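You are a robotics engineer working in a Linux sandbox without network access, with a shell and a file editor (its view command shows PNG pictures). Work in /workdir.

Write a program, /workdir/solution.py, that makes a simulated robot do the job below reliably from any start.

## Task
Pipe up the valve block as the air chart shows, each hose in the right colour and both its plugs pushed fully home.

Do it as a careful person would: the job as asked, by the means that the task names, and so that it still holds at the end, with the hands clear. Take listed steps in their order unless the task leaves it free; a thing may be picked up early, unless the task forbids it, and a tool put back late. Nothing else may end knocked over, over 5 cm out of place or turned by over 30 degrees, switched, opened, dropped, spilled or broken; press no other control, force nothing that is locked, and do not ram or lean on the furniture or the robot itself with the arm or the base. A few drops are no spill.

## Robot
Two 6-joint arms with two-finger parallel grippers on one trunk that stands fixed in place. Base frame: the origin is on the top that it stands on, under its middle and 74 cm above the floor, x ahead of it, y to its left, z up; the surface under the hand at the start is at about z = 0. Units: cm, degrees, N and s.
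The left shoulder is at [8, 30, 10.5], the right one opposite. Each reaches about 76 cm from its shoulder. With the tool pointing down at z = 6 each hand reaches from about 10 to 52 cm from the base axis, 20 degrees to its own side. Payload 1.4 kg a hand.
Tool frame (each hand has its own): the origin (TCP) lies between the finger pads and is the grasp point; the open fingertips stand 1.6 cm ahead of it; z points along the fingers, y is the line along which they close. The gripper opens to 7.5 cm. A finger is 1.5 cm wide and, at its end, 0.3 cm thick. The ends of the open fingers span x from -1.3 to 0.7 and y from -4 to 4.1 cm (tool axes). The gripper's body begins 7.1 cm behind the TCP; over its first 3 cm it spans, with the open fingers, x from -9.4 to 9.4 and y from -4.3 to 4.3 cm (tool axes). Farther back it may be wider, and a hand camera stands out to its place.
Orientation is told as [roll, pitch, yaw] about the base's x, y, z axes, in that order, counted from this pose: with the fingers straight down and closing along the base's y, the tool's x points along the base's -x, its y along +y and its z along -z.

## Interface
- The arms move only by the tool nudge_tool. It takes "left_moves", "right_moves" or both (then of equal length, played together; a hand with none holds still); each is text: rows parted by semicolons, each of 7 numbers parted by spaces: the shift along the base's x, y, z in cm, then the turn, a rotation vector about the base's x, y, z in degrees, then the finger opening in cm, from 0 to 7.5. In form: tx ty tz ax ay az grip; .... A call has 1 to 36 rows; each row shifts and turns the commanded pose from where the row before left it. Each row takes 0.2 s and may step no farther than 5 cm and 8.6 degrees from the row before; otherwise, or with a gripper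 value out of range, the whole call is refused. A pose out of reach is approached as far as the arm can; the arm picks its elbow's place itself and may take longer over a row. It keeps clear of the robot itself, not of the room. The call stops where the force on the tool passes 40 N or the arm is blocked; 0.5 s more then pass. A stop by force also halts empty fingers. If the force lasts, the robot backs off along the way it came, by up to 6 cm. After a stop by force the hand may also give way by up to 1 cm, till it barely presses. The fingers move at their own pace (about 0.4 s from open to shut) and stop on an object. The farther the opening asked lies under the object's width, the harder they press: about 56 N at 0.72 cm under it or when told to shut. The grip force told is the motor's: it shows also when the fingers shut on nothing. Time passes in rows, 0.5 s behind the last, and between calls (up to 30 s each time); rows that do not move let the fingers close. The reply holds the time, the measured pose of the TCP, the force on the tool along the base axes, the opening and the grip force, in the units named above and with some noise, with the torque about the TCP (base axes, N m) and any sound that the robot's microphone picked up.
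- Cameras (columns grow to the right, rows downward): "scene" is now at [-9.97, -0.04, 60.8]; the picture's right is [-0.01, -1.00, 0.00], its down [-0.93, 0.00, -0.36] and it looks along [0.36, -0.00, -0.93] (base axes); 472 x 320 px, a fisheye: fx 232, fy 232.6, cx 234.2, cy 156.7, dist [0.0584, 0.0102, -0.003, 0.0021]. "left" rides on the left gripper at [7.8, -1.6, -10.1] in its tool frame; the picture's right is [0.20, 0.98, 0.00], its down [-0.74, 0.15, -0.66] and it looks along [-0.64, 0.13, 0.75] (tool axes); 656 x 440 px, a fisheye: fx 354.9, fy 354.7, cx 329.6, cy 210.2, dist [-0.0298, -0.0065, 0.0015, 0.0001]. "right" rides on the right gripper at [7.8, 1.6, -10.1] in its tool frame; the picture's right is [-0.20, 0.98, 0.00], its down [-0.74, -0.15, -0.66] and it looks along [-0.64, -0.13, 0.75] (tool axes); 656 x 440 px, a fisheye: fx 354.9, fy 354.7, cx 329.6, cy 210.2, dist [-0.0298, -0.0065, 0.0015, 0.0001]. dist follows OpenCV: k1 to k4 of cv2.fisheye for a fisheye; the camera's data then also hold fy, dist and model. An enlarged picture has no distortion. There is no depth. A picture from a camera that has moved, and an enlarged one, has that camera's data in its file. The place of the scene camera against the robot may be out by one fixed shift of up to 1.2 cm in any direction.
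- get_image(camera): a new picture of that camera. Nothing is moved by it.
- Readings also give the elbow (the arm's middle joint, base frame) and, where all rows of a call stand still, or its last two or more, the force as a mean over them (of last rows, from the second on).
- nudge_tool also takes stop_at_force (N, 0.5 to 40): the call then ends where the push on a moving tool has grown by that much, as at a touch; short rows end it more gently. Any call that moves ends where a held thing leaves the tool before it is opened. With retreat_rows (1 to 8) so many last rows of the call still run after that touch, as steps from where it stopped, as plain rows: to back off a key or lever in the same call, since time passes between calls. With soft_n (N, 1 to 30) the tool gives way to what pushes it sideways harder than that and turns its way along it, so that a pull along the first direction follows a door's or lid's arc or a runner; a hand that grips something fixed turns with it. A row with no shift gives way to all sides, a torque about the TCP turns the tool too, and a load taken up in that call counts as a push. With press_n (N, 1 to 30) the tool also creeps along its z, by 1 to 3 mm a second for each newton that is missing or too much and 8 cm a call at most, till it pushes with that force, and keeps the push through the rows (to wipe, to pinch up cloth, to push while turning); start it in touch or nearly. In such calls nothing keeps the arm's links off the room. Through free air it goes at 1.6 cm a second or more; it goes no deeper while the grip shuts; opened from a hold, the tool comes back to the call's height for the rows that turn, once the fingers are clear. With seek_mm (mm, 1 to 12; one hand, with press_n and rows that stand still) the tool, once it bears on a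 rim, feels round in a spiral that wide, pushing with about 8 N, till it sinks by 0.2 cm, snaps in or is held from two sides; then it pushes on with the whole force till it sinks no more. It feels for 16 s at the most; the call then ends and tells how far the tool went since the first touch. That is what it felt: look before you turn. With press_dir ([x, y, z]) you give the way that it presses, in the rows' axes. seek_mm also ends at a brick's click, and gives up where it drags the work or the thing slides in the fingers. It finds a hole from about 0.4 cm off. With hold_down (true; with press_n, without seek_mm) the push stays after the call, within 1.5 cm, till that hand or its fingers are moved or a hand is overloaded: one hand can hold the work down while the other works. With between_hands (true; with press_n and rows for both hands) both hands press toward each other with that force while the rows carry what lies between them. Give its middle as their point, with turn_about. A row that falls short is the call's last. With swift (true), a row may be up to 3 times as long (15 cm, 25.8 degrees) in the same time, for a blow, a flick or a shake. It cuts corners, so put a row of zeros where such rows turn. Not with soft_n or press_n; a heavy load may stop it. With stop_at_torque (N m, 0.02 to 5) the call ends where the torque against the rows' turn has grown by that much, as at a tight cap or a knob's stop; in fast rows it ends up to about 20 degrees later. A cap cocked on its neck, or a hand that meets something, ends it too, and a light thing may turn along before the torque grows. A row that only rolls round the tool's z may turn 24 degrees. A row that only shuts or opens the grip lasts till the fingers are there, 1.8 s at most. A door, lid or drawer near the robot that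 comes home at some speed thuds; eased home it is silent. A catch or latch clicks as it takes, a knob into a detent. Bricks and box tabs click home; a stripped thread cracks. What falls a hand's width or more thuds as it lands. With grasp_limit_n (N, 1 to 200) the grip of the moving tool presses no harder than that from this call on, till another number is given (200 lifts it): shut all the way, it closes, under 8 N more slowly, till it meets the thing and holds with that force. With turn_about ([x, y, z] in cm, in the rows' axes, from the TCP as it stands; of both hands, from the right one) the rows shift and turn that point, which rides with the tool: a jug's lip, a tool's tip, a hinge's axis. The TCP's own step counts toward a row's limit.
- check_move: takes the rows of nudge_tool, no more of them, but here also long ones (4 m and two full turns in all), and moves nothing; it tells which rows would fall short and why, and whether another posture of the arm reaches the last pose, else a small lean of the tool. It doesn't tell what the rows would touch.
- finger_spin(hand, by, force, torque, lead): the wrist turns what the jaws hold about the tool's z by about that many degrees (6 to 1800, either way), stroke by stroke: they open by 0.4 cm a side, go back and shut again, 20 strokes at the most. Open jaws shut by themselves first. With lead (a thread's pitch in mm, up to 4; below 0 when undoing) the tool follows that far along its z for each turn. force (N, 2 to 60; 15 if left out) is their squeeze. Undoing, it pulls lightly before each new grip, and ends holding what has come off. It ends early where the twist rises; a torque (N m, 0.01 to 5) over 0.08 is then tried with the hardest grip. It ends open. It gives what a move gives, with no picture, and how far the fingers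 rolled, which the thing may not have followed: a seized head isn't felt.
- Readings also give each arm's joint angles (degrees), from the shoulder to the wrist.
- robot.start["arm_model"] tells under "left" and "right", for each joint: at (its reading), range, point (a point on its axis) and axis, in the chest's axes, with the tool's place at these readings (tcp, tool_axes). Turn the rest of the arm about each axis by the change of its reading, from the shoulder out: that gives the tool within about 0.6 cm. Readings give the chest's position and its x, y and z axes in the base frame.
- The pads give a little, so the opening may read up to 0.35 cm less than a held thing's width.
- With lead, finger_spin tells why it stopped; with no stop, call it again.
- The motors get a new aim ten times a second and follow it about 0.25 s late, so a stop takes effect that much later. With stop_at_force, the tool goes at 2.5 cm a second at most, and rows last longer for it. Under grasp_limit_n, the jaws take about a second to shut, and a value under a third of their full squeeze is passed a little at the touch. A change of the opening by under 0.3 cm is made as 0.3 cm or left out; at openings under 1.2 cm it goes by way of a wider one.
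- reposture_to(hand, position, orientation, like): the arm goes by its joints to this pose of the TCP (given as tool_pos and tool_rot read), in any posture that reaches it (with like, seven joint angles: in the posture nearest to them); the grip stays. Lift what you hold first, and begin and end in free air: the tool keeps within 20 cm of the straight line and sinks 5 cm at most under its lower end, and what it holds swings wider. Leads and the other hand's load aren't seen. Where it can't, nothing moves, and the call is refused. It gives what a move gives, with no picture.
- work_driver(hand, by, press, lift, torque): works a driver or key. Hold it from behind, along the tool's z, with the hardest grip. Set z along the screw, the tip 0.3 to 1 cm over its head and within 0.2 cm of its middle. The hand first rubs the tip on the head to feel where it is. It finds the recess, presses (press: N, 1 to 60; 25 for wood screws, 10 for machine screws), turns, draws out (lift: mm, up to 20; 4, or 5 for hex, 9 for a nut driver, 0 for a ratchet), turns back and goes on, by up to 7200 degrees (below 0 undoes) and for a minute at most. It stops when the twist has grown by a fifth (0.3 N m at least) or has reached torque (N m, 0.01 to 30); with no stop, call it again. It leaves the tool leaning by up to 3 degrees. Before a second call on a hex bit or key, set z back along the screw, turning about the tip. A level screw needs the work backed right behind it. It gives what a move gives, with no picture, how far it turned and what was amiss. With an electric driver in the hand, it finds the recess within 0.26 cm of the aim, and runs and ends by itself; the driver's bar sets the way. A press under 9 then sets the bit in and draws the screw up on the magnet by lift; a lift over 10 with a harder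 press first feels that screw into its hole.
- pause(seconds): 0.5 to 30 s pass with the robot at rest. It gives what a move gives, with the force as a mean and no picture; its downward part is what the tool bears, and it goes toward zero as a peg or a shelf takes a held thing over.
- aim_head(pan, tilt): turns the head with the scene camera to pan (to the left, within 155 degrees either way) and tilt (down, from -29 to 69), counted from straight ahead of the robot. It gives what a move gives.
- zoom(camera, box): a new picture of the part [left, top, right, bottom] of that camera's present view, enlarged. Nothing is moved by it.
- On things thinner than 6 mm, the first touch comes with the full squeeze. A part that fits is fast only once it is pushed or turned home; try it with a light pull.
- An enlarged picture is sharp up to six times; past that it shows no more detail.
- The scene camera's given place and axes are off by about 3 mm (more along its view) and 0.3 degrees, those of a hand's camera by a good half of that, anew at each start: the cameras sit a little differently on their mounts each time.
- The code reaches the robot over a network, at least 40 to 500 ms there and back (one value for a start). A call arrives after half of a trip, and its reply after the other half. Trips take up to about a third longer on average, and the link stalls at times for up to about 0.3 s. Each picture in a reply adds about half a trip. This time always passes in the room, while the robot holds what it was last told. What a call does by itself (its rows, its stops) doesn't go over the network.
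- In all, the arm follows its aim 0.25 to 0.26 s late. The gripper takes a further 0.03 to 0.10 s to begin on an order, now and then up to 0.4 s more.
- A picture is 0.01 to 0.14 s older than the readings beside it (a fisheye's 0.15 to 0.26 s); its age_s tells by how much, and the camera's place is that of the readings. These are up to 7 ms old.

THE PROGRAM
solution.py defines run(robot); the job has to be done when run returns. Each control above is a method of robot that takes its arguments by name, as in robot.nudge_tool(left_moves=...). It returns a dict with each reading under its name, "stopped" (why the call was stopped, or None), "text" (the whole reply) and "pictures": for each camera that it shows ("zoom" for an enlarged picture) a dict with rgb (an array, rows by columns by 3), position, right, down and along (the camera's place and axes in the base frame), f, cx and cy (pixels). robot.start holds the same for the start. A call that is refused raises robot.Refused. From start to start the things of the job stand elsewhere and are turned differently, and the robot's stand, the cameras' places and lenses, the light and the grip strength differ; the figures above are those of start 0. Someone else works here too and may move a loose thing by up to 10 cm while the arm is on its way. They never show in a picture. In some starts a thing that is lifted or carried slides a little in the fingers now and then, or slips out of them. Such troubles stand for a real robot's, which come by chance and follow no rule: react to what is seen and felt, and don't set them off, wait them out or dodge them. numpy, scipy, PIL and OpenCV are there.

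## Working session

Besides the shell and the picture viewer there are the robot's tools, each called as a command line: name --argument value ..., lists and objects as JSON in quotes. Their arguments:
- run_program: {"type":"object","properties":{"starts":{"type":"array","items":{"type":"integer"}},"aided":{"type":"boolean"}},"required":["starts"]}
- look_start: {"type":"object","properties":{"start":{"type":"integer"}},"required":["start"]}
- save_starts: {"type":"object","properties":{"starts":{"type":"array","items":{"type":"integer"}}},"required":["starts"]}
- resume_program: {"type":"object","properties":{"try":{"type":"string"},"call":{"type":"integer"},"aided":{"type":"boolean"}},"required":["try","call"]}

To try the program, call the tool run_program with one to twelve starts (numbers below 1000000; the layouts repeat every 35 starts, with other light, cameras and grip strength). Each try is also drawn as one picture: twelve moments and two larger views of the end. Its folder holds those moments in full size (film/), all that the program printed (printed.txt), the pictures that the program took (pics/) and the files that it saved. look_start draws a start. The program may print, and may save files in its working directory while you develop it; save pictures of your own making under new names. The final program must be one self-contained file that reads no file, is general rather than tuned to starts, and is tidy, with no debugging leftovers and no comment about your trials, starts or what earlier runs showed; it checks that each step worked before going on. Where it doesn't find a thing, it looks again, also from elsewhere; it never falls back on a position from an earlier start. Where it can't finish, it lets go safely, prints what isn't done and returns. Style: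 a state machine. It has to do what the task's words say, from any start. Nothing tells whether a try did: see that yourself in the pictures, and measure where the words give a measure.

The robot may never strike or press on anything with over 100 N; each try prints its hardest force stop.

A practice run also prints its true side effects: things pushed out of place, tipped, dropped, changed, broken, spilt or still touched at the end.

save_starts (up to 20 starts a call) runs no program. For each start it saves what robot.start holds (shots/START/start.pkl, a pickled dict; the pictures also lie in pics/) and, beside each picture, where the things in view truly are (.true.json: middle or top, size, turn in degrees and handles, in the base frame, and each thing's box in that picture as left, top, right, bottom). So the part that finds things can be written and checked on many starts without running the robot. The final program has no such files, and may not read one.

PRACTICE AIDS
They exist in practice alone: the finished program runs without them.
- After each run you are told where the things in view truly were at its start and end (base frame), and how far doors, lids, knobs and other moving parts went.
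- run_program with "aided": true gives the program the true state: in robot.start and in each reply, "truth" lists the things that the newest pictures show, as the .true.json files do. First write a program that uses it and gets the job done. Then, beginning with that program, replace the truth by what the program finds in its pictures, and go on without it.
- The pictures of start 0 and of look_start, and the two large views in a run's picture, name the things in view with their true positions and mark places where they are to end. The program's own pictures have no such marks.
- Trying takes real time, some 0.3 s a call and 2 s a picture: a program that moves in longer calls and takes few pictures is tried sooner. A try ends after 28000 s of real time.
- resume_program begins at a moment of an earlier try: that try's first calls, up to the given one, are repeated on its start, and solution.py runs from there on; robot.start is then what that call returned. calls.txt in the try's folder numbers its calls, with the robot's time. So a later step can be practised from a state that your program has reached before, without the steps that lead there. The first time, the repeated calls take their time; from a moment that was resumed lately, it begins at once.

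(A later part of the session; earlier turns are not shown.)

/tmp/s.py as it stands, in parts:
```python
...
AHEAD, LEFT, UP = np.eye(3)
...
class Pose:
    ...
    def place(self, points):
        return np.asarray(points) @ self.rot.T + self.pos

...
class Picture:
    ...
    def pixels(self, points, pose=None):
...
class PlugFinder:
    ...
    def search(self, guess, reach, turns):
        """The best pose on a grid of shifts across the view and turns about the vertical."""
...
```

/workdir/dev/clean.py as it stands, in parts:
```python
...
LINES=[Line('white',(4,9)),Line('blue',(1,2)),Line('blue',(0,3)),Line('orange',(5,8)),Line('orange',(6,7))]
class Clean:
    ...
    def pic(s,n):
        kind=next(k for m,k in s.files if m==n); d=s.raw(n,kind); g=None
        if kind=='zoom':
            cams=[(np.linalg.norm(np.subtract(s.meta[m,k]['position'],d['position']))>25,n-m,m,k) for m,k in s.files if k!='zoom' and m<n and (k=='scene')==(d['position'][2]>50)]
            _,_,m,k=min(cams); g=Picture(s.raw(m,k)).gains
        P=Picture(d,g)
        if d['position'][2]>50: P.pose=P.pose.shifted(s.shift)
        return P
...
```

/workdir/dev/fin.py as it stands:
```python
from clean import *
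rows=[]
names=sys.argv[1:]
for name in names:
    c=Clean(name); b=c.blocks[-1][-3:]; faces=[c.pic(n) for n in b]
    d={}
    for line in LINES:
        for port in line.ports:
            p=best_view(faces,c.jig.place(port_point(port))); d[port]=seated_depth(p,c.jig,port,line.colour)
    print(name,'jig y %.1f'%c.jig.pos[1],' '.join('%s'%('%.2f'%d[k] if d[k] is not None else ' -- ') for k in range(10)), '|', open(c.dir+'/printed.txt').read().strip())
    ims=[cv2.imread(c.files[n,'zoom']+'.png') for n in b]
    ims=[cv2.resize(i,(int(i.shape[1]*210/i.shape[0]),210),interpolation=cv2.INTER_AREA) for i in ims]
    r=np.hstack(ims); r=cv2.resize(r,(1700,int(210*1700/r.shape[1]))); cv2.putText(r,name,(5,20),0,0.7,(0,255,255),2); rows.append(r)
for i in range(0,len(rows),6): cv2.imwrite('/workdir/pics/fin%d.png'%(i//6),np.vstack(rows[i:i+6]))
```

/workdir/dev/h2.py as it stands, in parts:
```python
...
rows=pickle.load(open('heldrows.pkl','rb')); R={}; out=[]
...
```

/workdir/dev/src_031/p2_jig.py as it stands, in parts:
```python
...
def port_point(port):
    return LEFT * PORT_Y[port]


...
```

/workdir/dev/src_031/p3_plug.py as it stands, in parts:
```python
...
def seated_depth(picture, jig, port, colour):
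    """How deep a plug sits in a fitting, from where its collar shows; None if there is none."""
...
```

```bash
cd /workdir/dev; sed -i 's/b=c.blocks\[-1\]\[-3:\]/b=c.head[-3:]/; s/r=np.hstack(ims); r=cv2.resize(r,(1700,int(210\*1700\/r.shape\[1\])))/r=np.hstack([i[40:190] for i in ims]); r=cv2.resize(r,(1100,int(150*1100\/r.shape[1])))/' fin.py; python fin.py $(for s in $(seq 26 31); do echo 032_start$s; done)
```

```text
032_start26 jig y -0.0 1.64 1.66 1.66 1.64 1.64 1.64 1.66 1.64 1.66 1.64 | All hoses are fitted.
032_start27 jig y 0.2 1.64 1.62 1.62 1.62 1.60 1.62 1.62 1.60 1.64 1.60 | All hoses are fitted.
032_start28 jig y 9.3 1.64 1.64 1.64 1.64 1.64 1.60 1.62 1.62 1.60 1.60 | All hoses are fitted.
032_start29 jig y 9.4 1.70 1.70 1.64 1.62 1.64 1.64 1.64 1.64 1.64 1.62 | All hoses are fitted.
032_start30 jig y 11.2 1.66 1.66 1.66 1.66 1.66 1.64 1.66 1.68 1.68 1.70 | All hoses are fitted.
032_start31 jig y 0.8 1.66 1.64 1.66 1.66 1.62 1.66 1.66 1.62 1.62 1.62 | All hoses are fitted.
```

View /workdir/pics/fin0.png

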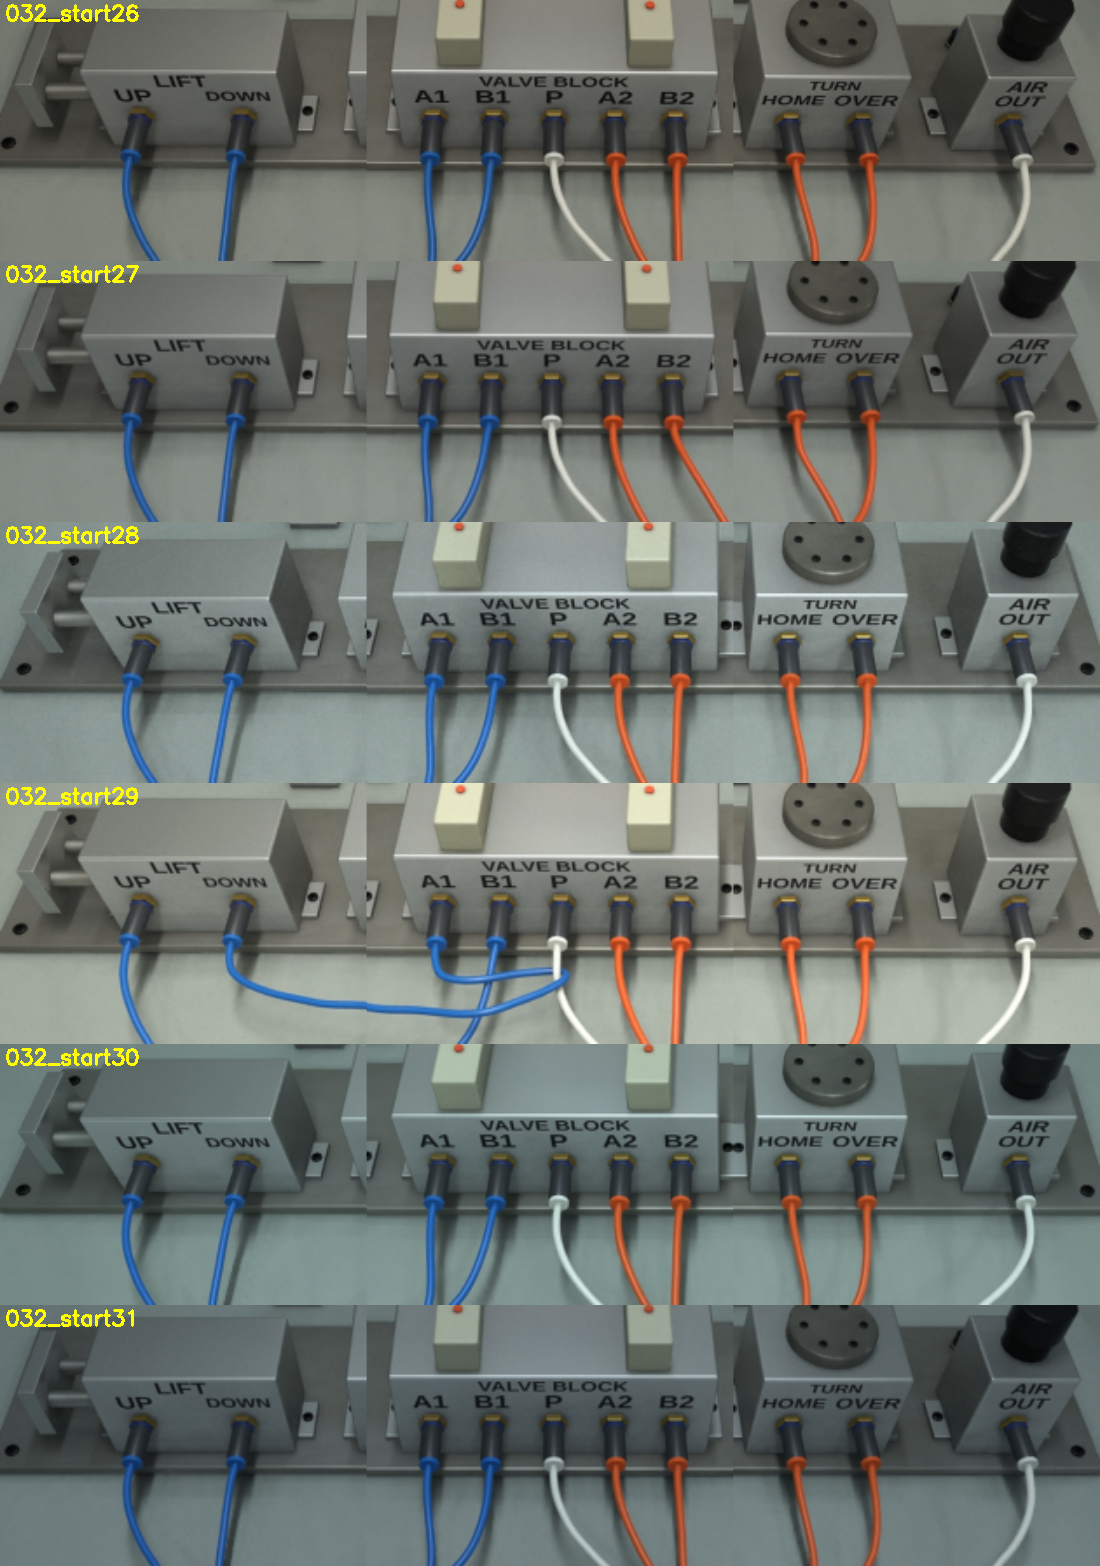

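```bash
cd /workdir/dev; cat > hist.py <<'E'
from clean import *
col={p:l.colour for l in LINES for p in l.ports}
for name,port in [a.split(':') for a in sys.argv[1:]]:
    port=int(port); c=Clean(name); out=[]; crops=[]
    for n in c.head[6:]:
        P=c.pic(n); pt=c.jig.place(port_point(port)); px=P.pixels(pt[None])[0]
        w=P.rgb.shape[1]; h=P.rgb.shape[0]
        scale=np.linalg.norm(P.pixels((pt+LEFT)[None])[0]-px)
        if not(40<px[0]<w-40 and 40<px[1]<h-60) or scale<15: continue
        d=seated_depth(P,c.jig,port,col[port]); out.append((n,None if d is None else round(float(d),2)))
        if d is not None:
            x,y=px.astype(int); crops.append(cv2.resize(cv2.imread(c.files[n,'zoom']+'.png')[y-30:y+90,x-40:x+40],None,fx=2,fy=2,interpolation=cv2.INTER_CUBIC))
    print(name,port,out)
    cv2.imwrite('/workdir/pics/h_%s.png'%name[-2:],np.hstack(crops[-10:]))
E
python hist.py 032_start22:1 032_start25:7; sed -n '/^def seated_depth/,/^$/p' src/p3_plug.py src/p2_jig.py src/p4_table.py; grep -n "def dev_tug" -A25 rec.py
```

```text
032_start22 1 [(67, None), (123, None), (177, None), (227, None), (283, None), (306, None), (351, None), (411, 1.6), (435, 1.54), (457, 1.54), (505, 1.54), (527, 1.52), (575, 1.54), (597, 1.54), (645, 1.54)]
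032_start25 7 [(80, None), (107, None), (165, 1.62), (191, 1.56), (215, 1.56), (263, 1.54), (286, 1.54), (336, 1.52), (417, 1.52), (440, 1.52), (489, 1.52), (536, 1.52), (590, 1.52), (612, 1.52), (667, 1.52), (715, 1.52)]
def seated_depth(picture, jig, port, colour):
    """How deep a plug sits in a fitting, from where its collar shows; None if there is none."""
    home = plug_in_port(jig, port, colour, HOME_DEPTH)
    finder = PlugFinder(picture, colour, np.array(COLLAR_OUTLINE))
    shifts = sheet(-0.6 * AHEAD, LEFT, AHEAD, 0.3, 1.0, 0.02).reshape(-1, 3)
    middles = home.middle + shifts @ jig.rot.T
    edges = finder.straddle(middles, np.broadcast_to(home.axis, middles.shape), 0.12)
    scores = finder.contrasts(finder.layers(0.9), *edges).mean(axis=1)
    seated_depth.debug = scores.max()  # DEV
    return HOME_DEPTH + shifts[scores.argmax(), 0] if scores.max() > 0.41 else None

44:def dev_tug(job):
45-    trip=job.trip
46-    if trip.move.kind=='fit' and trip.move.port in DEV_TUG:
47-        t=Thrust(job.rig,job.side,trip.held.at(0.0),-job.jig.rot[:,0]); d0=job.tip_offset(job.locate_hand())[0]
48-        for f in (6,9,11,12,13,14,15):
49-            t.bear(f,0.0)
50-            if job.tip_offset(job.locate_hand())[0]<d0-0.12: break
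51-        t.relax(); job.tip_offset(job.locate_hand())
```

```bash
cd /workdir; grep -H "^DEV_TUG" runs/*/solution.py | awk -F: '{split($1,a,"/"); print substr(a[2],1,3), $2}' | sort | uniq -c; for r in $(grep -l "^DEV_TUG *= *[({\[][0-9]" runs/*/solution.py | head -2); do d=$(dirname $r); echo == $d; grep -n -A34 "RESULT True" $d/log.txt | grep -E "RESULT|bear|tip|STATE|snap|click" | cut -c1-150 | head -70; done
```

```text
     10 014 DEV_TUG=[0,5,9]
     10 014 DEV_TUG=[]
      1 015 DEV_TUG=[]
     12 016 DEV_TUG=[]
     12 017 DEV_TUG=[]
     12 018 DEV_TUG=[]
     12 019 DEV_TUG=[]
     12 020 DEV_TUG=[]
     12 021 DEV_TUG=[]
     12 022 DEV_TUG=[]
     12 023 DEV_TUG=[]
      1 025 DEV_TUG=[]
      1 026 DEV_TUG=[]
      1 027 DEV_TUG=[]
      1 028 DEV_TUG=[]
      1 029 DEV_TUG=[]
      1 030 DEV_TUG=[]
     12 031 DEV_TUG=[]
== runs/014_start1
69:[52 81s p24] RESULT True 1.42
70-[52 81s p24] STATE release
73-[54 85s p24] STATE withdraw
76-[56 97s p24] STATE check_fittings
87-[59 97s p27] STATE survey
94-[62 97s p30] STATE plan
96-[62 97s p30] STATE approach
99-[64 114s p30] STATE take_plug
152:[103 171s p46] RESULT True 1.46
153-[104 171s p47]    tip [1.46 0.06 0.06] tilt [-0.    0.49  0.57] tool [ 0.57 37.01 -0.56]
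155-[105 175s p47]    bear 6 travel 0.20
156-[106 175s p48]    tip [1.46 0.06 0.06] tilt [-0.    0.67  0.53] tool [ 0.53 36.83 -0.25]
158-[107 177s p48]    bear 9 travel 0.41
159-[108 177s p49]    tip [1.45 0.05 0.06] tilt [-0.    0.57  0.46] tool [ 0.46 36.93  0.03]
161-[109 179s p49]    bear 11 travel 0.54
162-[110 179s p50]    tip [1.37 0.05 0.07] tilt [-0.    0.46  0.37] tool [ 0.37 37.04  0.07]
164-[111 182s p50]    bear 12 travel 0.75
165-[112 182s p51]    tip [1.2  0.05 0.07] tilt [-0.    0.49  0.25] tool [ 0.25 37.01  0.23]
167-[113 185s p51]    bear 0.00 travel 0.39
168-[114 185s p52]    tip [1.17 0.05 0.07] tilt [-0.    0.46  0.2 ] tool [ 0.2  37.04  0.09]
169-[114 185s p52] STATE release
172-[116 189s p52] STATE withdraw
175-[118 201s p52] STATE check_fittings
178-[121 201s p55] STATE survey
185-[124 201s p58] STATE plan
235:[158 269s p71] RESULT True 1.45
236-[158 269s p71] STATE release
239-[160 272s p71] STATE withdraw
242-[162 282s p71] STATE check_fittings
246-[165 282s p74] STATE survey
253-[168 282s p77] STATE plan
255-[168 282s p77] STATE approach
258-[170 301s p77] STATE take_plug
400:[263 472s p115] RESULT True 1.55
401-[264 472s p116]    tip [1.55 0.05 0.04] tilt [ 0.   0.4 -0.2] tool [-0.2  34.1  -0.05]
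403-[265 476s p116]    bear 6 travel 0.16
404-[266 476s p117]    tip [1.55 0.05 0.05] tilt [ 0.    0.45 -0.2 ] tool [-0.2  34.05 -0.09]
406-[267 478s p117]    bear 9 travel 0.37
407-[268 478s p118]    tip [1.48 0.05 0.05] tilt [ 0.    0.24 -0.22] tool [-0.22 34.26 -0.14]
409-[269 480s p118]    bear 11 travel 1.28
410-[270 480s p119]    tip [0.63 0.06 0.03] tilt [ 0.    1.42 -0.42] tool [-0.42 33.08 -0.05]
412-[271 484s p119]    bear 0.00 travel 1.32
413-[272 484s p120]    tip [0.23 0.05 0.02] tilt [ 0.    0.72 -0.53] tool [-0.53 33.78  0.  ]
414-[272 484s p120] STATE release
417-[274 487s p120] STATE withdraw
419-[275 494s p120] STATE check_fittings
424-[278 494s p123] STATE survey
431-[281 494s p126] STATE plan
433-[281 494s p126] STATE approach
551:[356 651s p157] RESULT True 1.41
552-[357 651s p158]    tip [ 1.42 -0.01  0.07] tilt [ 0.    0.33 -0.23] tool [-0.23 37.97 -0.04]
554-[358 655s p158]    bear 6 travel 0.17
555-[359 655s p159]    tip [ 1.41 -0.01  0.07] tilt [ 0.    0.44 -0.23] tool [-0.23 37.86 -0.03]
557-[360 657s p159]    bear 9 travel 0.52
558-[361 657s p160]    tip [ 1.23 -0.    0.07] tilt [ 0.    0.44 -0.3 ] tool [-0.3  37.86 -0.12]
560-[362 660s p160]    bear 0.00 travel 0.27
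561-[363 660s p161]    tip [ 1.18 -0.    0.08] tilt [ 0.    0.2  -0.31] tool [-0.31 38.1  -0.16]
562-[363 660s p161] STATE release
565-[365 665s p161] STATE withdraw
568-[367 674s p161] STATE check_fittings
573-[370 674s p164] STATE survey
580-[373 674s p167] STATE plan
582-[373 674s p167] STATE approach
585-[375 692s p167] STATE take_plug
634:[410 750s p181] RESULT True 1.49
635-[410 750s p181] STATE release
638-[412 753s p181] STATE withdraw
641-[414 765s p181] STATE check_fittings
647-[417 765s p184] STATE survey
654-[420 765s p187] STATE plan
== runs/014_start10
77:[59 84s p27] RESULT True 1.45
78-[60 84s p28]    tip [1.45 0.01 0.05] tilt [-0.    0.43  0.28] tool [ 0.29 37.77 -0.26]
80-[61 87s p28]    bear 6 travel 0.25
81-[62 87s p29]    tip [1.45 0.01 0.04] tilt [-0.    0.84  0.3 ] tool [ 0.29 37.36  0.26]
83-[63 89s p29]    bear 9 travel 0.47
84-[64 89s p30]    tip [1.45 0.01 0.04] tilt [-0.    0.74  0.29] tool [ 0.29 37.46  0.46]
86-[65 92s p30]    bear 11 travel 0.71
87-[66 92s p31]    tip [1.33 0.01 0.04] tilt [-0.    0.64  0.21] tool [ 0.2  37.56  0.59]
89-[67 94s p31]    bear 0.00 travel 0.31
90-[68 94s p32]    tip [1.31 0.01 0.05] tilt [-0.    0.33  0.12] tool [ 0.12 37.87  0.34]
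91-[68 94s p32] STATE release
94-[70 98s p32] STATE withdraw
97-[72 111s p32] STATE check_fittings
108-[75 111s p35] STATE survey
171:[115 180s p51] RESULT True 1.40
172-[115 180s p51] STATE release
175-[117 184s p51] STATE withdraw
178-[119 197s p51] STATE check_fittings
181-[122 197s p54] STATE survey
188-[125 197s p57] STATE plan
190-[125 197s p57] STATE approach
193-[127 213s p57] STATE take_plug
204-[136 224s p61] STATE carry
240:[159 262s p69] RESULT True 1.45
241-[159 262s p69] STATE release
244-[161 265s p69] STATE withdraw
247-[163 276s p69] STATE check_fittings
251-[166 276s p72] STATE survey
258-[169 276s p75] STATE plan
260-[169 276s p75] STATE approach
263-[171 290s p75] STATE take_plug
312:[207 342s p90] RESULT True 1.42
313-[208 342s p91]    tip [1.42 0.01 0.02] tilt [-0.    0.5   0.58] tool [ 0.58 37.21  0.26]
315-[209 346s p91]    bear 6 travel 0.16
316-[210 346s p92]    tip [1.42 0.01 0.01] tilt [-0.    0.28  0.58] tool [ 0.58 37.42  0.3 ]
318-[211 348s p92]    bear 9 travel 0.40
319-[212 348s p93]    tip [1.39 0.01 0.02] tilt [-0.    0.21  0.59] tool [ 0.59 37.49 -0.01]
321-[213 350s p93]    bear 11 travel 0.65
322-[214 350s p94]    tip [1.18 0.01 0.01] tilt [-0.    0.11  0.66] tool [ 0.66 37.59  0.1 ]
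324-[215 353s p94]    bear 0.00 travel 0.31
325-[216 353s p95]    tip [1.12 0.01 0.02] tilt [-0.    0.03  0.66] tool [ 0.66 37.67  0.09]
326-[216 353s p95] STATE release
329-[218 357s p95] STATE withdraw
331-[219 364s p95] STATE check_fittings
336-[222 364s p98] STATE survey
343-[225 364s p101] STATE plan
345-[225 364s p101] STATE approach
452:[298 485s p130] RESULT True 1.56
453-[298 485s p130] STATE release
456-[300 488s p130] STATE withdraw
459-[302 501s p130] STATE check_fittings
465-[305 501s p133] STATE survey
472-[308 501s p136] STATE plan
474-[308 501s p136] STATE approach
477-[310 519s p136] STATE take_plug
530:[348 575s p151] RESULT True 1.42
531-[348 575s p151] STATE release
534-[350 579s p151] STATE withdraw
537-[352 592s p151] STATE check_fittings
544-[355 592s p154] STATE survey
551-[358 592s p157] STATE plan
553-[358 592s p157] STATE approach
556-[360 607s p157] STATE take_plug
647:[420 721s p182] RESULT True 1.41
648-[420 721s p182] STATE release
651-[422 726s p182] STATE withdraw
654-[424 735s p182] STATE check_fittings
662-[427 735s p185] STATE survey
669-[430 735s p188] STATE plan
671-[430 735s p188] STATE approach
```

View /workdir/pics/h_25.png

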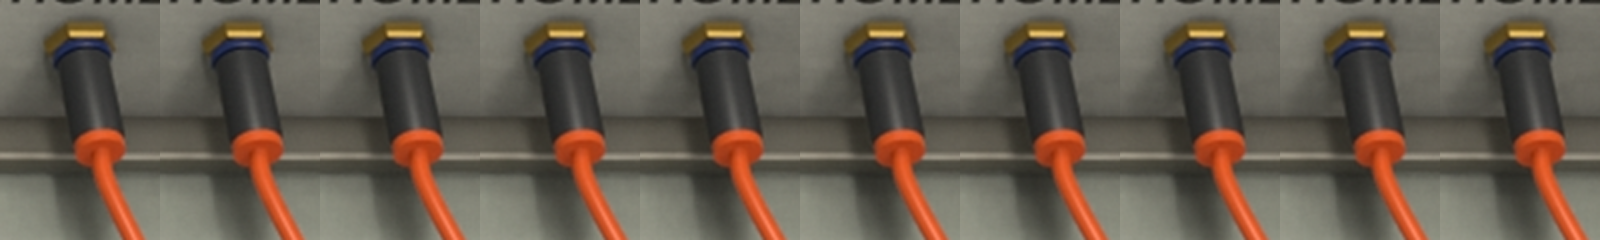

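```bash
cd /workdir/dev; cat > creep.py <<'E'
import glob,re,sys,collections
drops=collections.Counter(); rows=[]
for f in sorted(sum([glob.glob('/workdir/runs/%s_start*/log.txt'%r) for r in sys.argv[1:]],[])):
    ser=collections.defaultdict(list)
    for l in open(f):
        m=re.search(r'\] port (\d) ([\d.]+|None) bore',l)
        if m and m[2]!='None': ser[int(m[1])].append(float(m[2]))
        m=re.search(r'MOVE (\w+) .* port (\d)',l)
        if m and m[1]=='push': ser[int(m[2])].append('PUSH')
        if m and m[1]=='fit': ser[int(m[2])]=[]
    for p,s in ser.items():
        v=[x for x in s if x!='PUSH']
        if not v: continue
        k=max([i for i,x in enumerate(s) if x=='PUSH'],default=-1); t=s[k+1:]
        if not t: continue
        d=round(max(t)-t[-1],2); drops[d]+=1
        if d>=0.06 or k>=0: rows.append((f.split('/')[-2],p,' '.join(map(str,s))))
print(sorted(drops.items()))
for r in rows: print(*r)
E
python creep.py 016 017 018 019 020 021 022 023 031; echo; python creep.py 014 | cut -c1-170 | head -40
```

```text
[(0.0, 644), (0.02, 343), (0.04, 57), (0.06, 18), (0.08, 5), (0.1, 5)]
016_start13 6 1.66 1.66 1.66 1.66 1.66 1.66 1.66 1.66 1.66 1.66 1.66 1.66 1.66 1.66 1.56 1.56 1.56
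016_start6 3 1.64 1.64 1.64 1.64 1.64 1.64 1.62 1.64 1.62 1.56 1.6 1.58
017_start14 3 1.68 1.68 1.68 1.68 1.68 1.58 1.58 1.58 1.58 1.58 1.58
017_start16 6 1.66 1.62 1.6
017_start17 7 1.64 1.66 1.66 1.6 1.56 1.58 1.58 1.56 1.58 1.58 1.58 1.58 1.58 1.58 1.58 1.58 1.56 1.58 1.58
017_start2 7 1.66 1.56 1.56 1.56 1.56 1.56 1.56 1.56 1.56 1.56 1.56 1.56
017_start46 1 1.7 1.7 1.7 1.7 1.7 1.7 1.68 1.68 1.68 1.7 1.7 1.68 1.7 1.7 1.68 1.7 1.68 1.7 1.7 1.68 1.64 1.64 1.64
017_start46 6 1.66 1.68 1.62 1.62 1.58 1.58 1.58 1.56 PUSH 1.62 1.64 1.64 1.64 1.64 1.64 1.64 1.64 1.66 1.64 1.64 1.64
017_start47 6 1.64 1.52 PUSH 1.62 1.6 1.54 1.54 1.54 1.54 1.54 1.54 1.54 1.54 1.54 1.54
018_start18 0 1.66 1.66 1.66 1.66 1.66 1.66 1.66 1.66 1.66 1.66 1.66 1.66 1.66 1.66 1.66 1.66 1.68 1.66 1.66 1.66 1.66 1.66 1.66 1.66 1.66 1.66 1.66 1.66 1.42 PUSH 1.58 1.58 1.58 1.58 1.58 1.58 1.58 1.58 1.58 1.58 1.6 1.58 1.58 1.58 1.58 1.58
018_start18 2 1.68 1.68 1.66 1.66 1.66 1.68 1.66 1.66 1.66 1.66 1.66 1.66 1.66 1.66 1.66 1.66 1.66 1.64 1.66 1.64 1.62 1.6 1.6 1.6 1.56 PUSH 1.6 1.58 1.6 1.6 1.6 1.6 1.58 1.6 1.56 1.56 1.62
018_start18 1 1.7 1.68 1.7 1.7 1.68 1.68 1.68 1.68 1.64 1.66 1.64 1.64 1.64 1.64 1.66 1.66 1.64 1.64 1.66 1.66 1.66 1.66 1.64 1.66 1.64
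018_start51 2 1.64 1.64 1.64 1.64 1.64 1.64 1.64 1.64 1.64 1.66 1.64 1.64 1.64 1.64 1.64 1.64 1.64 1.64 1.64 1.54 PUSH 1.62 1.58 1.58 1.58 1.56 1.58 1.56 1.56 1.56 1.56 1.56 1.56 1.56 1.56 1.56
018_start51 4 1.64 1.64 1.64 1.64 1.64 1.6 1.6 1.6 1.6 1.64 1.6 1.6 1.6 1.64 1.64 1.6 1.6 1.6 1.6 1.64 1.6 1.6 1.6 1.6 1.6 1.6 1.6 1.6 1.6 1.58 1.58 1.58 1.58
018_start76 3 1.66 1.66 1.66 1.66 1.66 1.66 1.66 1.66 1.66 1.66 1.66 1.62 1.6 1.6
018_start81 4 1.64 1.64 1.64 1.64 1.64 1.58 1.58 1.58
018_start81 9 1.64 1.64 1.64 1.64 1.6 1.58 1.58
019_start49 4 1.7 1.64 1.64 1.64 1.64
019_start73 4 1.68 1.66 1.62
019_start86 1 1.72 1.68 1.66 1.66 1.66 1.66 1.66 1.66 1.66 1.66 1.66 1.66 1.66 1.66 1.66 1.66 1.66 1.66 1.66 1.66 1.66 1.66 1.66 1.66
020_start105 3 1.66 1.64 1.64 1.6 1.54 PUSH 1.6 1.62
020_start109 6 1.64 1.62 1.62 1.54 1.54 1.54 1.54 1.54 1.54 1.54 1.54 1.54
021_start141 6 1.66 1.64 1.58 1.58 1.58 1.58 1.58 1.58
021_start148 2 1.64 1.64 1.64 1.64 1.64 1.64 1.64 1.64 1.66 1.64 1.6 1.6 1.62 1.62 1.6 1.62 1.6
021_start148 3 1.64 1.64 1.62 1.62 1.62 1.6 1.58 1.58 1.58 1.58
021_start154 6 1.68 1.68 1.68 1.68 1.68 1.66 1.66 1.68 1.62 1.62 1.58 1.6 1.6 1.58 1.58 1.58 1.58 1.6 1.6 1.58 1.58 1.56 PUSH 1.62
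021_start154 7 1.7 1.68 1.68 1.7 1.68 1.66 1.66 1.66 1.66 1.66 1.64 1.66 1.66 1.66 1.66 1.64 1.64 1.64 1.64 1.62 1.62 1.62
021_start154 1 1.64 1.64 1.62 1.6 1.62 1.6 1.6 1.62 1.6 1.6 1.6 1.6 1.6 1.6 1.6 1.6 1.6 1.58 1.58 1.58 1.58
022_start189 6 1.68 1.68 1.68 1.68 1.68 1.68 1.68 1.68 1.72 1.68 1.68 1.68 1.66 1.68 1.68 1.68 1.68 1.68 1.68 1.68 1.68 1.68 1.68 1.68 1.68 1.66 1.66 1.66 1.66
022_start189 2 1.7 1.68 1.68 1.68 1.68 1.68 1.66 1.66 1.64 1.64 1.64 1.62 1.62 1.62 1.62 1.62 1.62 1.62 1.62 1.62 1.62 1.62 1.64 1.64 1.6 1.6 1.6
022_start189 1 1.7 1.66 1.66 1.66 1.64 1.66 1.64 1.64 1.64 1.64 1.64 1.62 1.62 1.62 1.62 1.62 1.62 1.62 1.62 1.62 1.62 1.62 1.62 1.62 1.62 1.62
022_start189 4 1.64 1.66 1.66 1.64 1.74 1.74 1.74 1.74 1.64 1.66 1.66 1.66 1.66 1.66 1.64 1.64 1.64 1.62 PUSH 1.64 1.64 1.66 1.66 1.62 1.62 1.62
022_start189 9 1.68 1.68 1.68 1.68 1.68 1.64 1.64 1.62 1.62 1.64 1.62 1.66 1.66 1.62 1.62 1.64 1.62 1.62 1.64 1.62 1.62 1.62
023_start225 4 1.72 1.68 1.64 1.64 1.62 1.62 1.5 PUSH 1.6 1.6 1.62 1.62 1.62 1.62 1.62 1.62 1.62 1.62 1.62 1.62
023_start225 9 1.64 1.64 1.64 1.64 1.64 1.64 1.64 1.64 1.68 1.66 1.66 1.66 1.64 1.64 1.54 PUSH 1.62 1.62 1.62
023_start225 8 1.66 1.66 1.66 1.66 1.62 1.5 PUSH 1.58 1.56 1.58 1.58 1.58 1.58 1.56 1.56
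031_start321 1 1.66 1.64 1.64 1.64 1.64 1.64 1.54 PUSH 1.6 1.62 1.62 1.62 1.62
031_start321 2 1.68 1.68 1.56 PUSH 1.64 1.64 1.64 1.64 1.64 1.64 1.64
031_start359 4 1.68 1.64 1.64 1.62 1.62

[(0.0, 49), (0.02, 27), (0.04, 1), (0.06, 3)]
014_start1 5 1.36 1.36 1.34 PUSH 1.62 1.62 1.62 1.62 1.62 1.62 1.62 1.62 1.62 1.62
014_start1 4 1.66 1.66 1.6 1.6
014_start10 0 1.32 PUSH 1.6 1.62 1.6 1.6 1.62 1.62 1.62 1.62 1.62 1.62 1.62 1.62 1.62
014_start10 9 1.28 PUSH 1.62
014_start11 0 1.32 PUSH 1.62 1.62 1.62 1.62 1.62 1.62 1.62
014_start11 9 1.34 PUSH 1.56 1.58 1.6 1.6 1.58 1.58 1.58 1.6 1.58 1.6 1.58 1.58 1.58 1.58 1.58 1.58 1.58 1.6 1.58 1.58 1.58 1.58 1.58 1.58 1.6 1.6
014_start3 5 1.3 PUSH 1.64 1.62 1.62 1.62 1.62 1.62 1.62
014_start3 0 1.28 PUSH 1.58 1.58 1.6
014_start4 3 1.66 1.66 1.66 1.66 1.66 1.66 1.66 1.66 1.66 1.6 1.6 1.6 1.6
014_start4 5 1.24 PUSH 1.6 1.62 1.62 1.64 1.64 1.64 1.62 1.64 1.64 1.62
014_start5 9 1.26 PUSH 1.58 1.58 1.56 1.56 1.56 1.56 1.58 1.58 1.58 1.58
014_start5 0 1.28 PUSH 1.58 1.58 1.6 1.58
014_start6 5 1.36 1.36 1.38 1.34 PUSH 1.6 1.6 1.6 1.6 1.64
014_start6 0 0.78 PUSH 1.56 1.58
014_start7 8 1.66 1.66 1.66 1.66 1.66 1.66 1.66 1.66 1.66 1.66 1.66 1.56 PUSH 1.58 1.58 1.54 1.56 1.56 1.56
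014_start7 0 1.34 PUSH 1.68 1.68 1.68 1.7 1.68 1.68 1.68 1.68 1.68 1.68 1.68 1.68 1.68 1.68 1.68
014_start7 4 1.62 1.62 1.62 1.62 1.62 1.6 1.6 1.6 1.6 1.6 1.6 1.56
```

```bash
cd /workdir/dev; cat > resnap.py <<'E'
import glob,re,sys,collections
rows=[]
for f in sorted(glob.glob('/workdir/runs/0[123]*_start*/log.txt')):
    if int(f.split('/')[-2][:3])<14: continue
    ser=collections.defaultdict(list); cur=None
    for l in open(f):
        m=re.search(r'\] port (\d) ([\d.]+|None) bore',l)
        if m and m[2]!='None':
            ser[int(m[1])].append(float(m[2]))
            if cur and cur['port']==int(m[1]) and cur['done']: cur['after']=float(m[2]); rows.append(cur); cur=None
        m=re.search(r'MOVE (\w+) .* port (\d)',l)
        if m and m[1]=='push':
            p=int(m[2]); cur=dict(run=f.split('/')[-2],port=p,before=ser[p][-1],best=max(ser[p]),res=[],done=False,force=0,snag=[])
        if cur:
            m=re.search(r'RESULT (\w+) ([-\d.]+)',l)
            if m: cur['res'].append((m[1],m[2]))
            m=re.search(r'bear ([\d.]+)',l)
            if m: cur['force']=max(cur['force'],float(m[1]))
            if 'SNAG' in l: cur['snag'].append(l.split('SNAG')[1].strip()[:50])
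            if 'STATE withdraw' in l: cur['done']=True
for r in sorted(rows,key=lambda r:r['before']): print(r['run'],r['port'],'best',r['best'],'before',r['before'],'after',r['after'],r['res'],r['force'],r['snag'])
E
python resnap.py
```

```text
014_start6 0 best 0.78 before 0.78 after 1.56 [('False', '1.50')] 20.0 []
014_start4 5 best 1.24 before 1.24 after 1.6 [('False', '1.60')] 20.0 []
014_start5 9 best 1.26 before 1.26 after 1.58 [('False', '1.63')] 20.0 []
014_start10 9 best 1.28 before 1.28 after 1.62 [('False', '1.64')] 20.0 []
014_start3 0 best 1.28 before 1.28 after 1.58 [('False', '1.62')] 20.0 []
014_start5 0 best 1.28 before 1.28 after 1.58 [('False', '1.71')] 20.0 []
014_start3 5 best 1.3 before 1.3 after 1.64 [('False', '1.60')] 20.0 []
014_start10 0 best 1.32 before 1.32 after 1.6 [('False', '1.62')] 20.0 []
014_start11 0 best 1.32 before 1.32 after 1.62 [('False', '1.66')] 20.0 []
014_start1 5 best 1.36 before 1.34 after 1.62 [('False', '1.62')] 20.0 []
014_start11 9 best 1.34 before 1.34 after 1.56 [('False', '1.72')] 20.0 []
014_start6 5 best 1.38 before 1.34 after 1.6 [('False', '1.58')] 20.0 []
014_start7 0 best 1.34 before 1.34 after 1.68 [('False', '1.68')] 20.0 []
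018_start18 0 best 1.68 before 1.42 after 1.58 [('False', '1.43')] 11.5 []
023_start225 4 best 1.72 before 1.5 after 1.6 [('False', '1.54')] 20.0 []
023_start225 8 best 1.66 before 1.5 after 1.58 [('False', '1.58')] 20.0 []
017_start47 6 best 1.64 before 1.52 after 1.62 [('False', '1.62')] 20.0 []
018_start51 2 best 1.66 before 1.54 after 1.62 [('False', '1.62')] 20.0 []
020_start105 3 best 1.66 before 1.54 after 1.6 [('False', '1.63')] 20.0 []
023_start225 9 best 1.68 before 1.54 after 1.62 [('False', '1.64')] 20.0 []
031_start321 1 best 1.66 before 1.54 after 1.6 [('False', '1.57')] 18.0 []
014_start7 8 best 1.66 before 1.56 after 1.58 [('False', '1.59')] 20.0 []
017_start46 6 best 1.68 before 1.56 after 1.62 [('False', '1.66')] 20.0 []
018_start18 2 best 1.68 before 1.56 after 1.6 [('False', '1.60')] 20.0 []
021_start154 6 best 1.68 before 1.56 after 1.62 [('False', '1.62')] 20.0 []
031_start321 2 best 1.68 before 1.56 after 1.64 [('False', '1.61')] 20.0 []
022_start189 4 best 1.74 before 1.62 after 1.64 [('False', '1.65')] 20.0 []
```

```bash
cd /workdir/dev; python clean.py 032_start29 "range(3,12),3,(150,1130),False,0.6"; cp ../pics/m.png ../pics/m29.png; python clean.py 032_start21 "range(0,16),4,(150,1130),False,0.5"; cp ../pics/m.png ../pics/m21.png
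```

```text
[(0, 15, 10, 23.9), (1, 72, 3, 118.3), (2, 76, 3, 123.2), (3, 133, 6, 220.3), (4, 179, 3, 291.3), (5, 183, 3, 294.5), (6, 235, 6, 373.3), (7, 290, 6, 459.2), (8, 371, 6, 577.1), (9, 421, 6, 666.7), (10, 471, 6, 770.7), (11, 493, 6, 791.2), (12, 554, 6, 0), (13, 600, 3, 0)]
[(0, 15, 10, 25.2), (1, 73, 3, 117.1), (2, 77, 3, 129.3), (3, 135, 6, 220.0), (4, 187, 6, 328.9), (5, 211, 6, 366.0), (6, 264, 6, 456.6), (7, 315, 6, 580.5), (8, 338, 6, 625.6), (9, 361, 6, 660.5), (10, 412, 6, 740.2), (11, 480, 6, 874.4), (12, 502, 6, 912.8), (13, 551, 6, 1020.3), (14, 569, 6, 1056.4), (15, 591, 6, 1081.2), (16, 673, 6, 1255.4), (17, 692, 6, 1277.9), (18, 714, 6, 0), (19, 756, 3, 0)]
```

View /workdir/pics/m29.png

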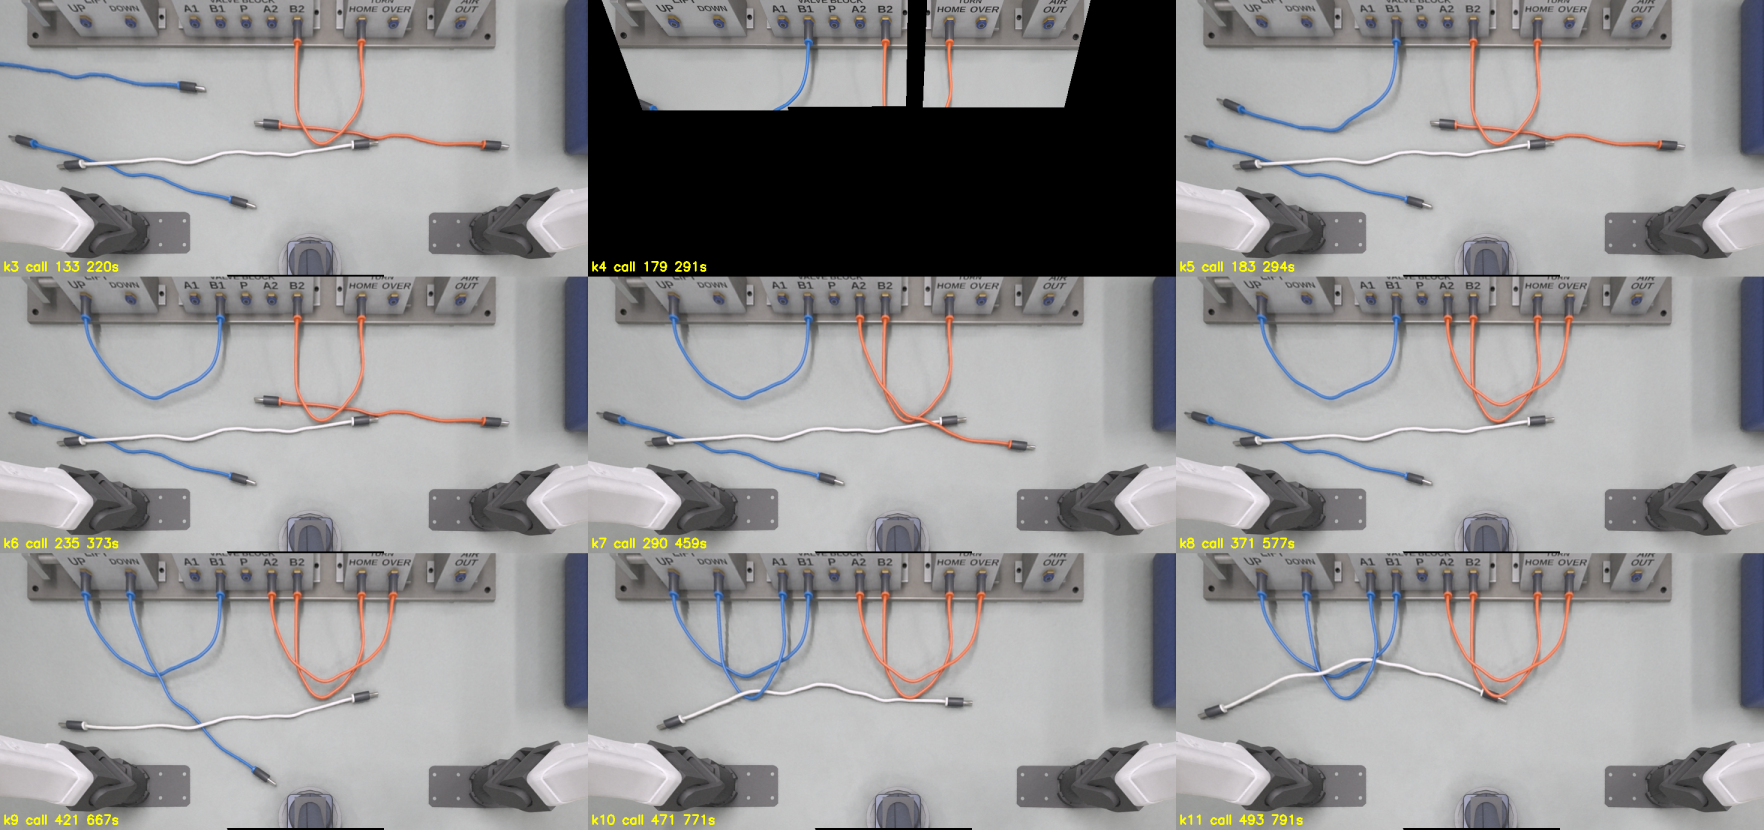

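View /workdir/pics/m21.png

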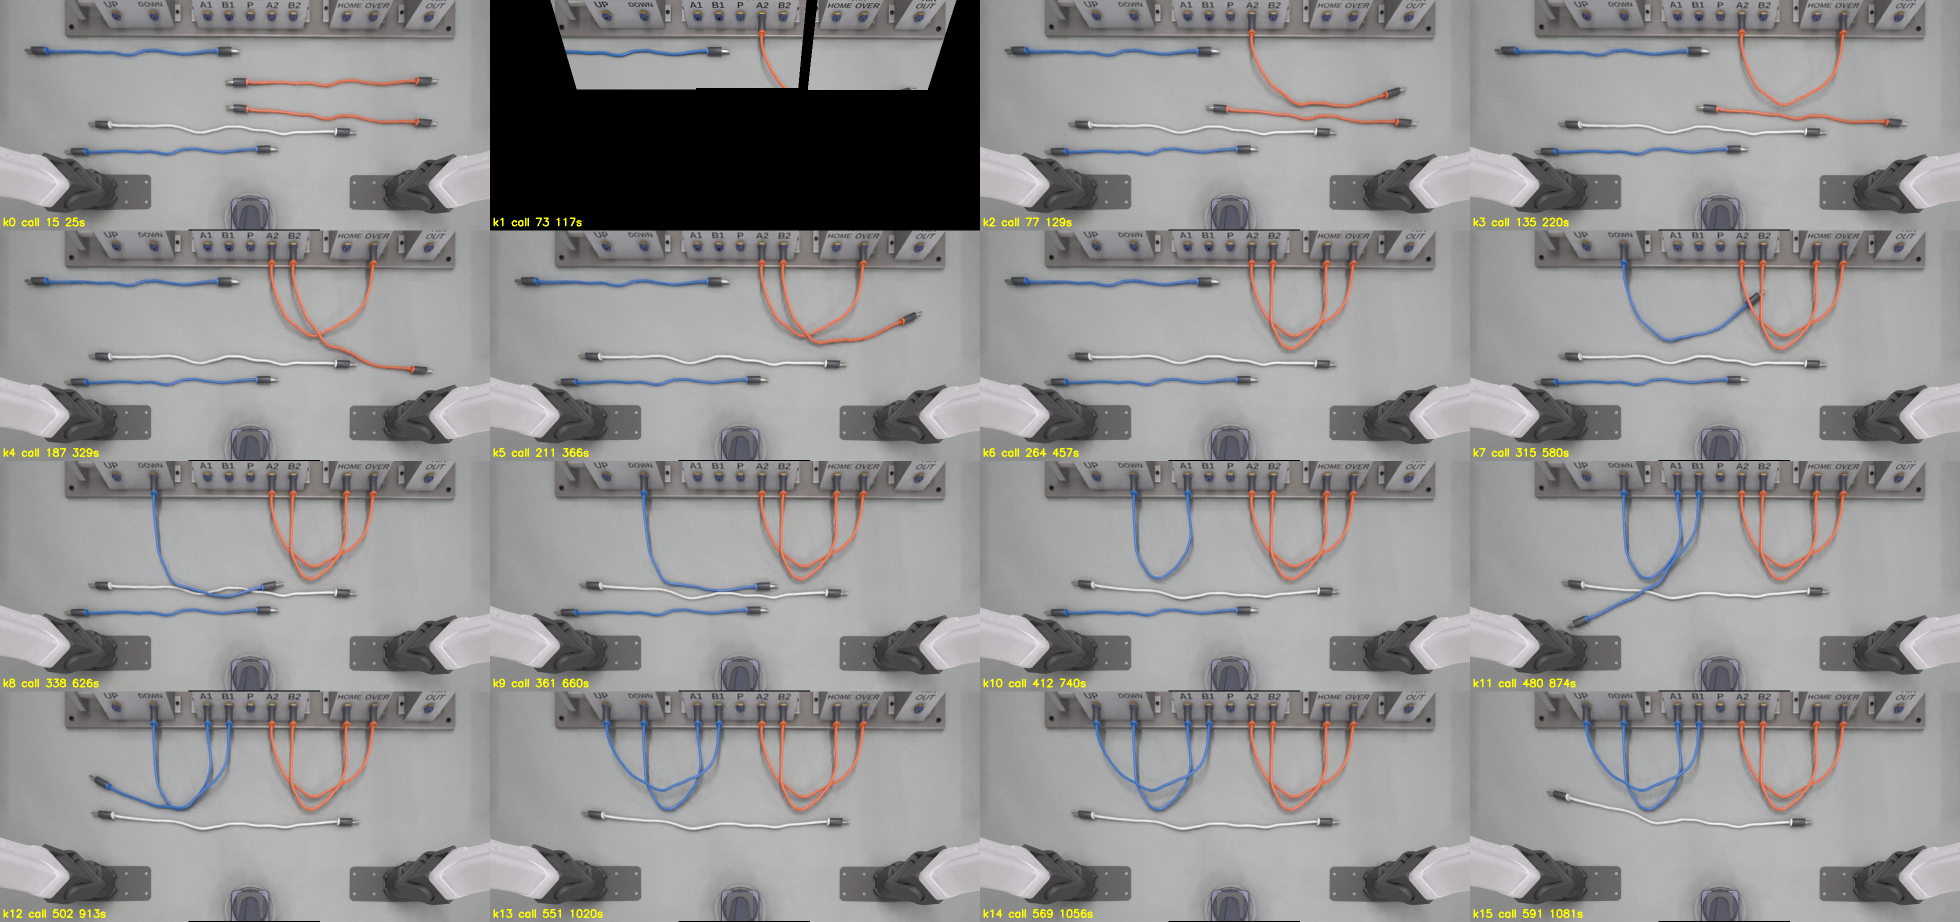

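```bash
cd /workdir/dev; cat > creep2.py <<'E'
import glob,re,sys,collections,numpy as np
H=collections.Counter(); F=collections.Counter(); rows=[]; byport=collections.defaultdict(list)
for f in sorted(sum([glob.glob('/workdir/runs/%s_start*/log.txt'%r) for r in sys.argv[1:]],[])):
    ser=collections.defaultdict(list)
    for l in open(f):
        m=re.search(r'\] port (\d) ([\d.]+|None) bore',l)
        if m and m[2]!='None': ser[int(m[1])].append(float(m[2]))
        m=re.search(r'MOVE (\w+) .* port (\d)',l)
        if m and m[1]=='fit': ser[int(m[2])]=[]
    ser={p:s for p,s in ser.items() if s}
    if len(ser)<10: continue
    med=np.median([s[0] for s in ser.values()])
    for p,s in ser.items():
        H[round(round((s[-1]-med)/0.02)*0.02,2)]+=1; F[round(round((s[0]-med)/0.02)*0.02,2)]+=1; byport[p].append(s[0]-med)
        if s[-1]-med<-0.075: rows.append((f.split('/')[-2],p,'median',med,'first',s[0],'best',max(s),'last',s[-1]))
print('first',sorted(F.items())); print('last',sorted(H.items())); print({p:round(float(np.mean(v)),3) for p,v in sorted(byport.items())})
for r in rows: print(*r)
E
python creep2.py 016 017 018 019 020 021 022 023 031
```

```text
first [(-0.12, 1), (-0.08, 2), (-0.06, 8), (-0.04, 57), (-0.02, 240), (0.0, 391), (0.02, 264), (0.04, 60), (0.06, 7)]
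last [(-0.12, 1), (-0.1, 3), (-0.08, 5), (-0.06, 18), (-0.04, 69), (-0.02, 348), (0.0, 360), (0.02, 201), (0.04, 23), (0.06, 2)]
{0: -0.003, 1: 0.002, 2: 0.004, 3: 0.004, 4: 0.001, 5: -0.001, 6: -0.002, 7: 0.0, 8: -0.003, 9: -0.009}
016_start13 6 median 1.64 first 1.66 best 1.66 last 1.56
017_start14 3 median 1.67 first 1.68 best 1.68 last 1.58
017_start2 7 median 1.66 first 1.66 best 1.66 last 1.56
018_start18 0 median 1.66 first 1.66 best 1.68 last 1.58
020_start109 6 median 1.64 first 1.64 best 1.64 last 1.54
021_start154 1 median 1.67 first 1.64 best 1.64 last 1.58
022_start189 2 median 1.68 first 1.7 best 1.7 last 1.6
023_start216 9 median 1.66 first 1.54 best 1.54 last 1.54
023_start225 8 median 1.66 first 1.66 best 1.66 last 1.56
```

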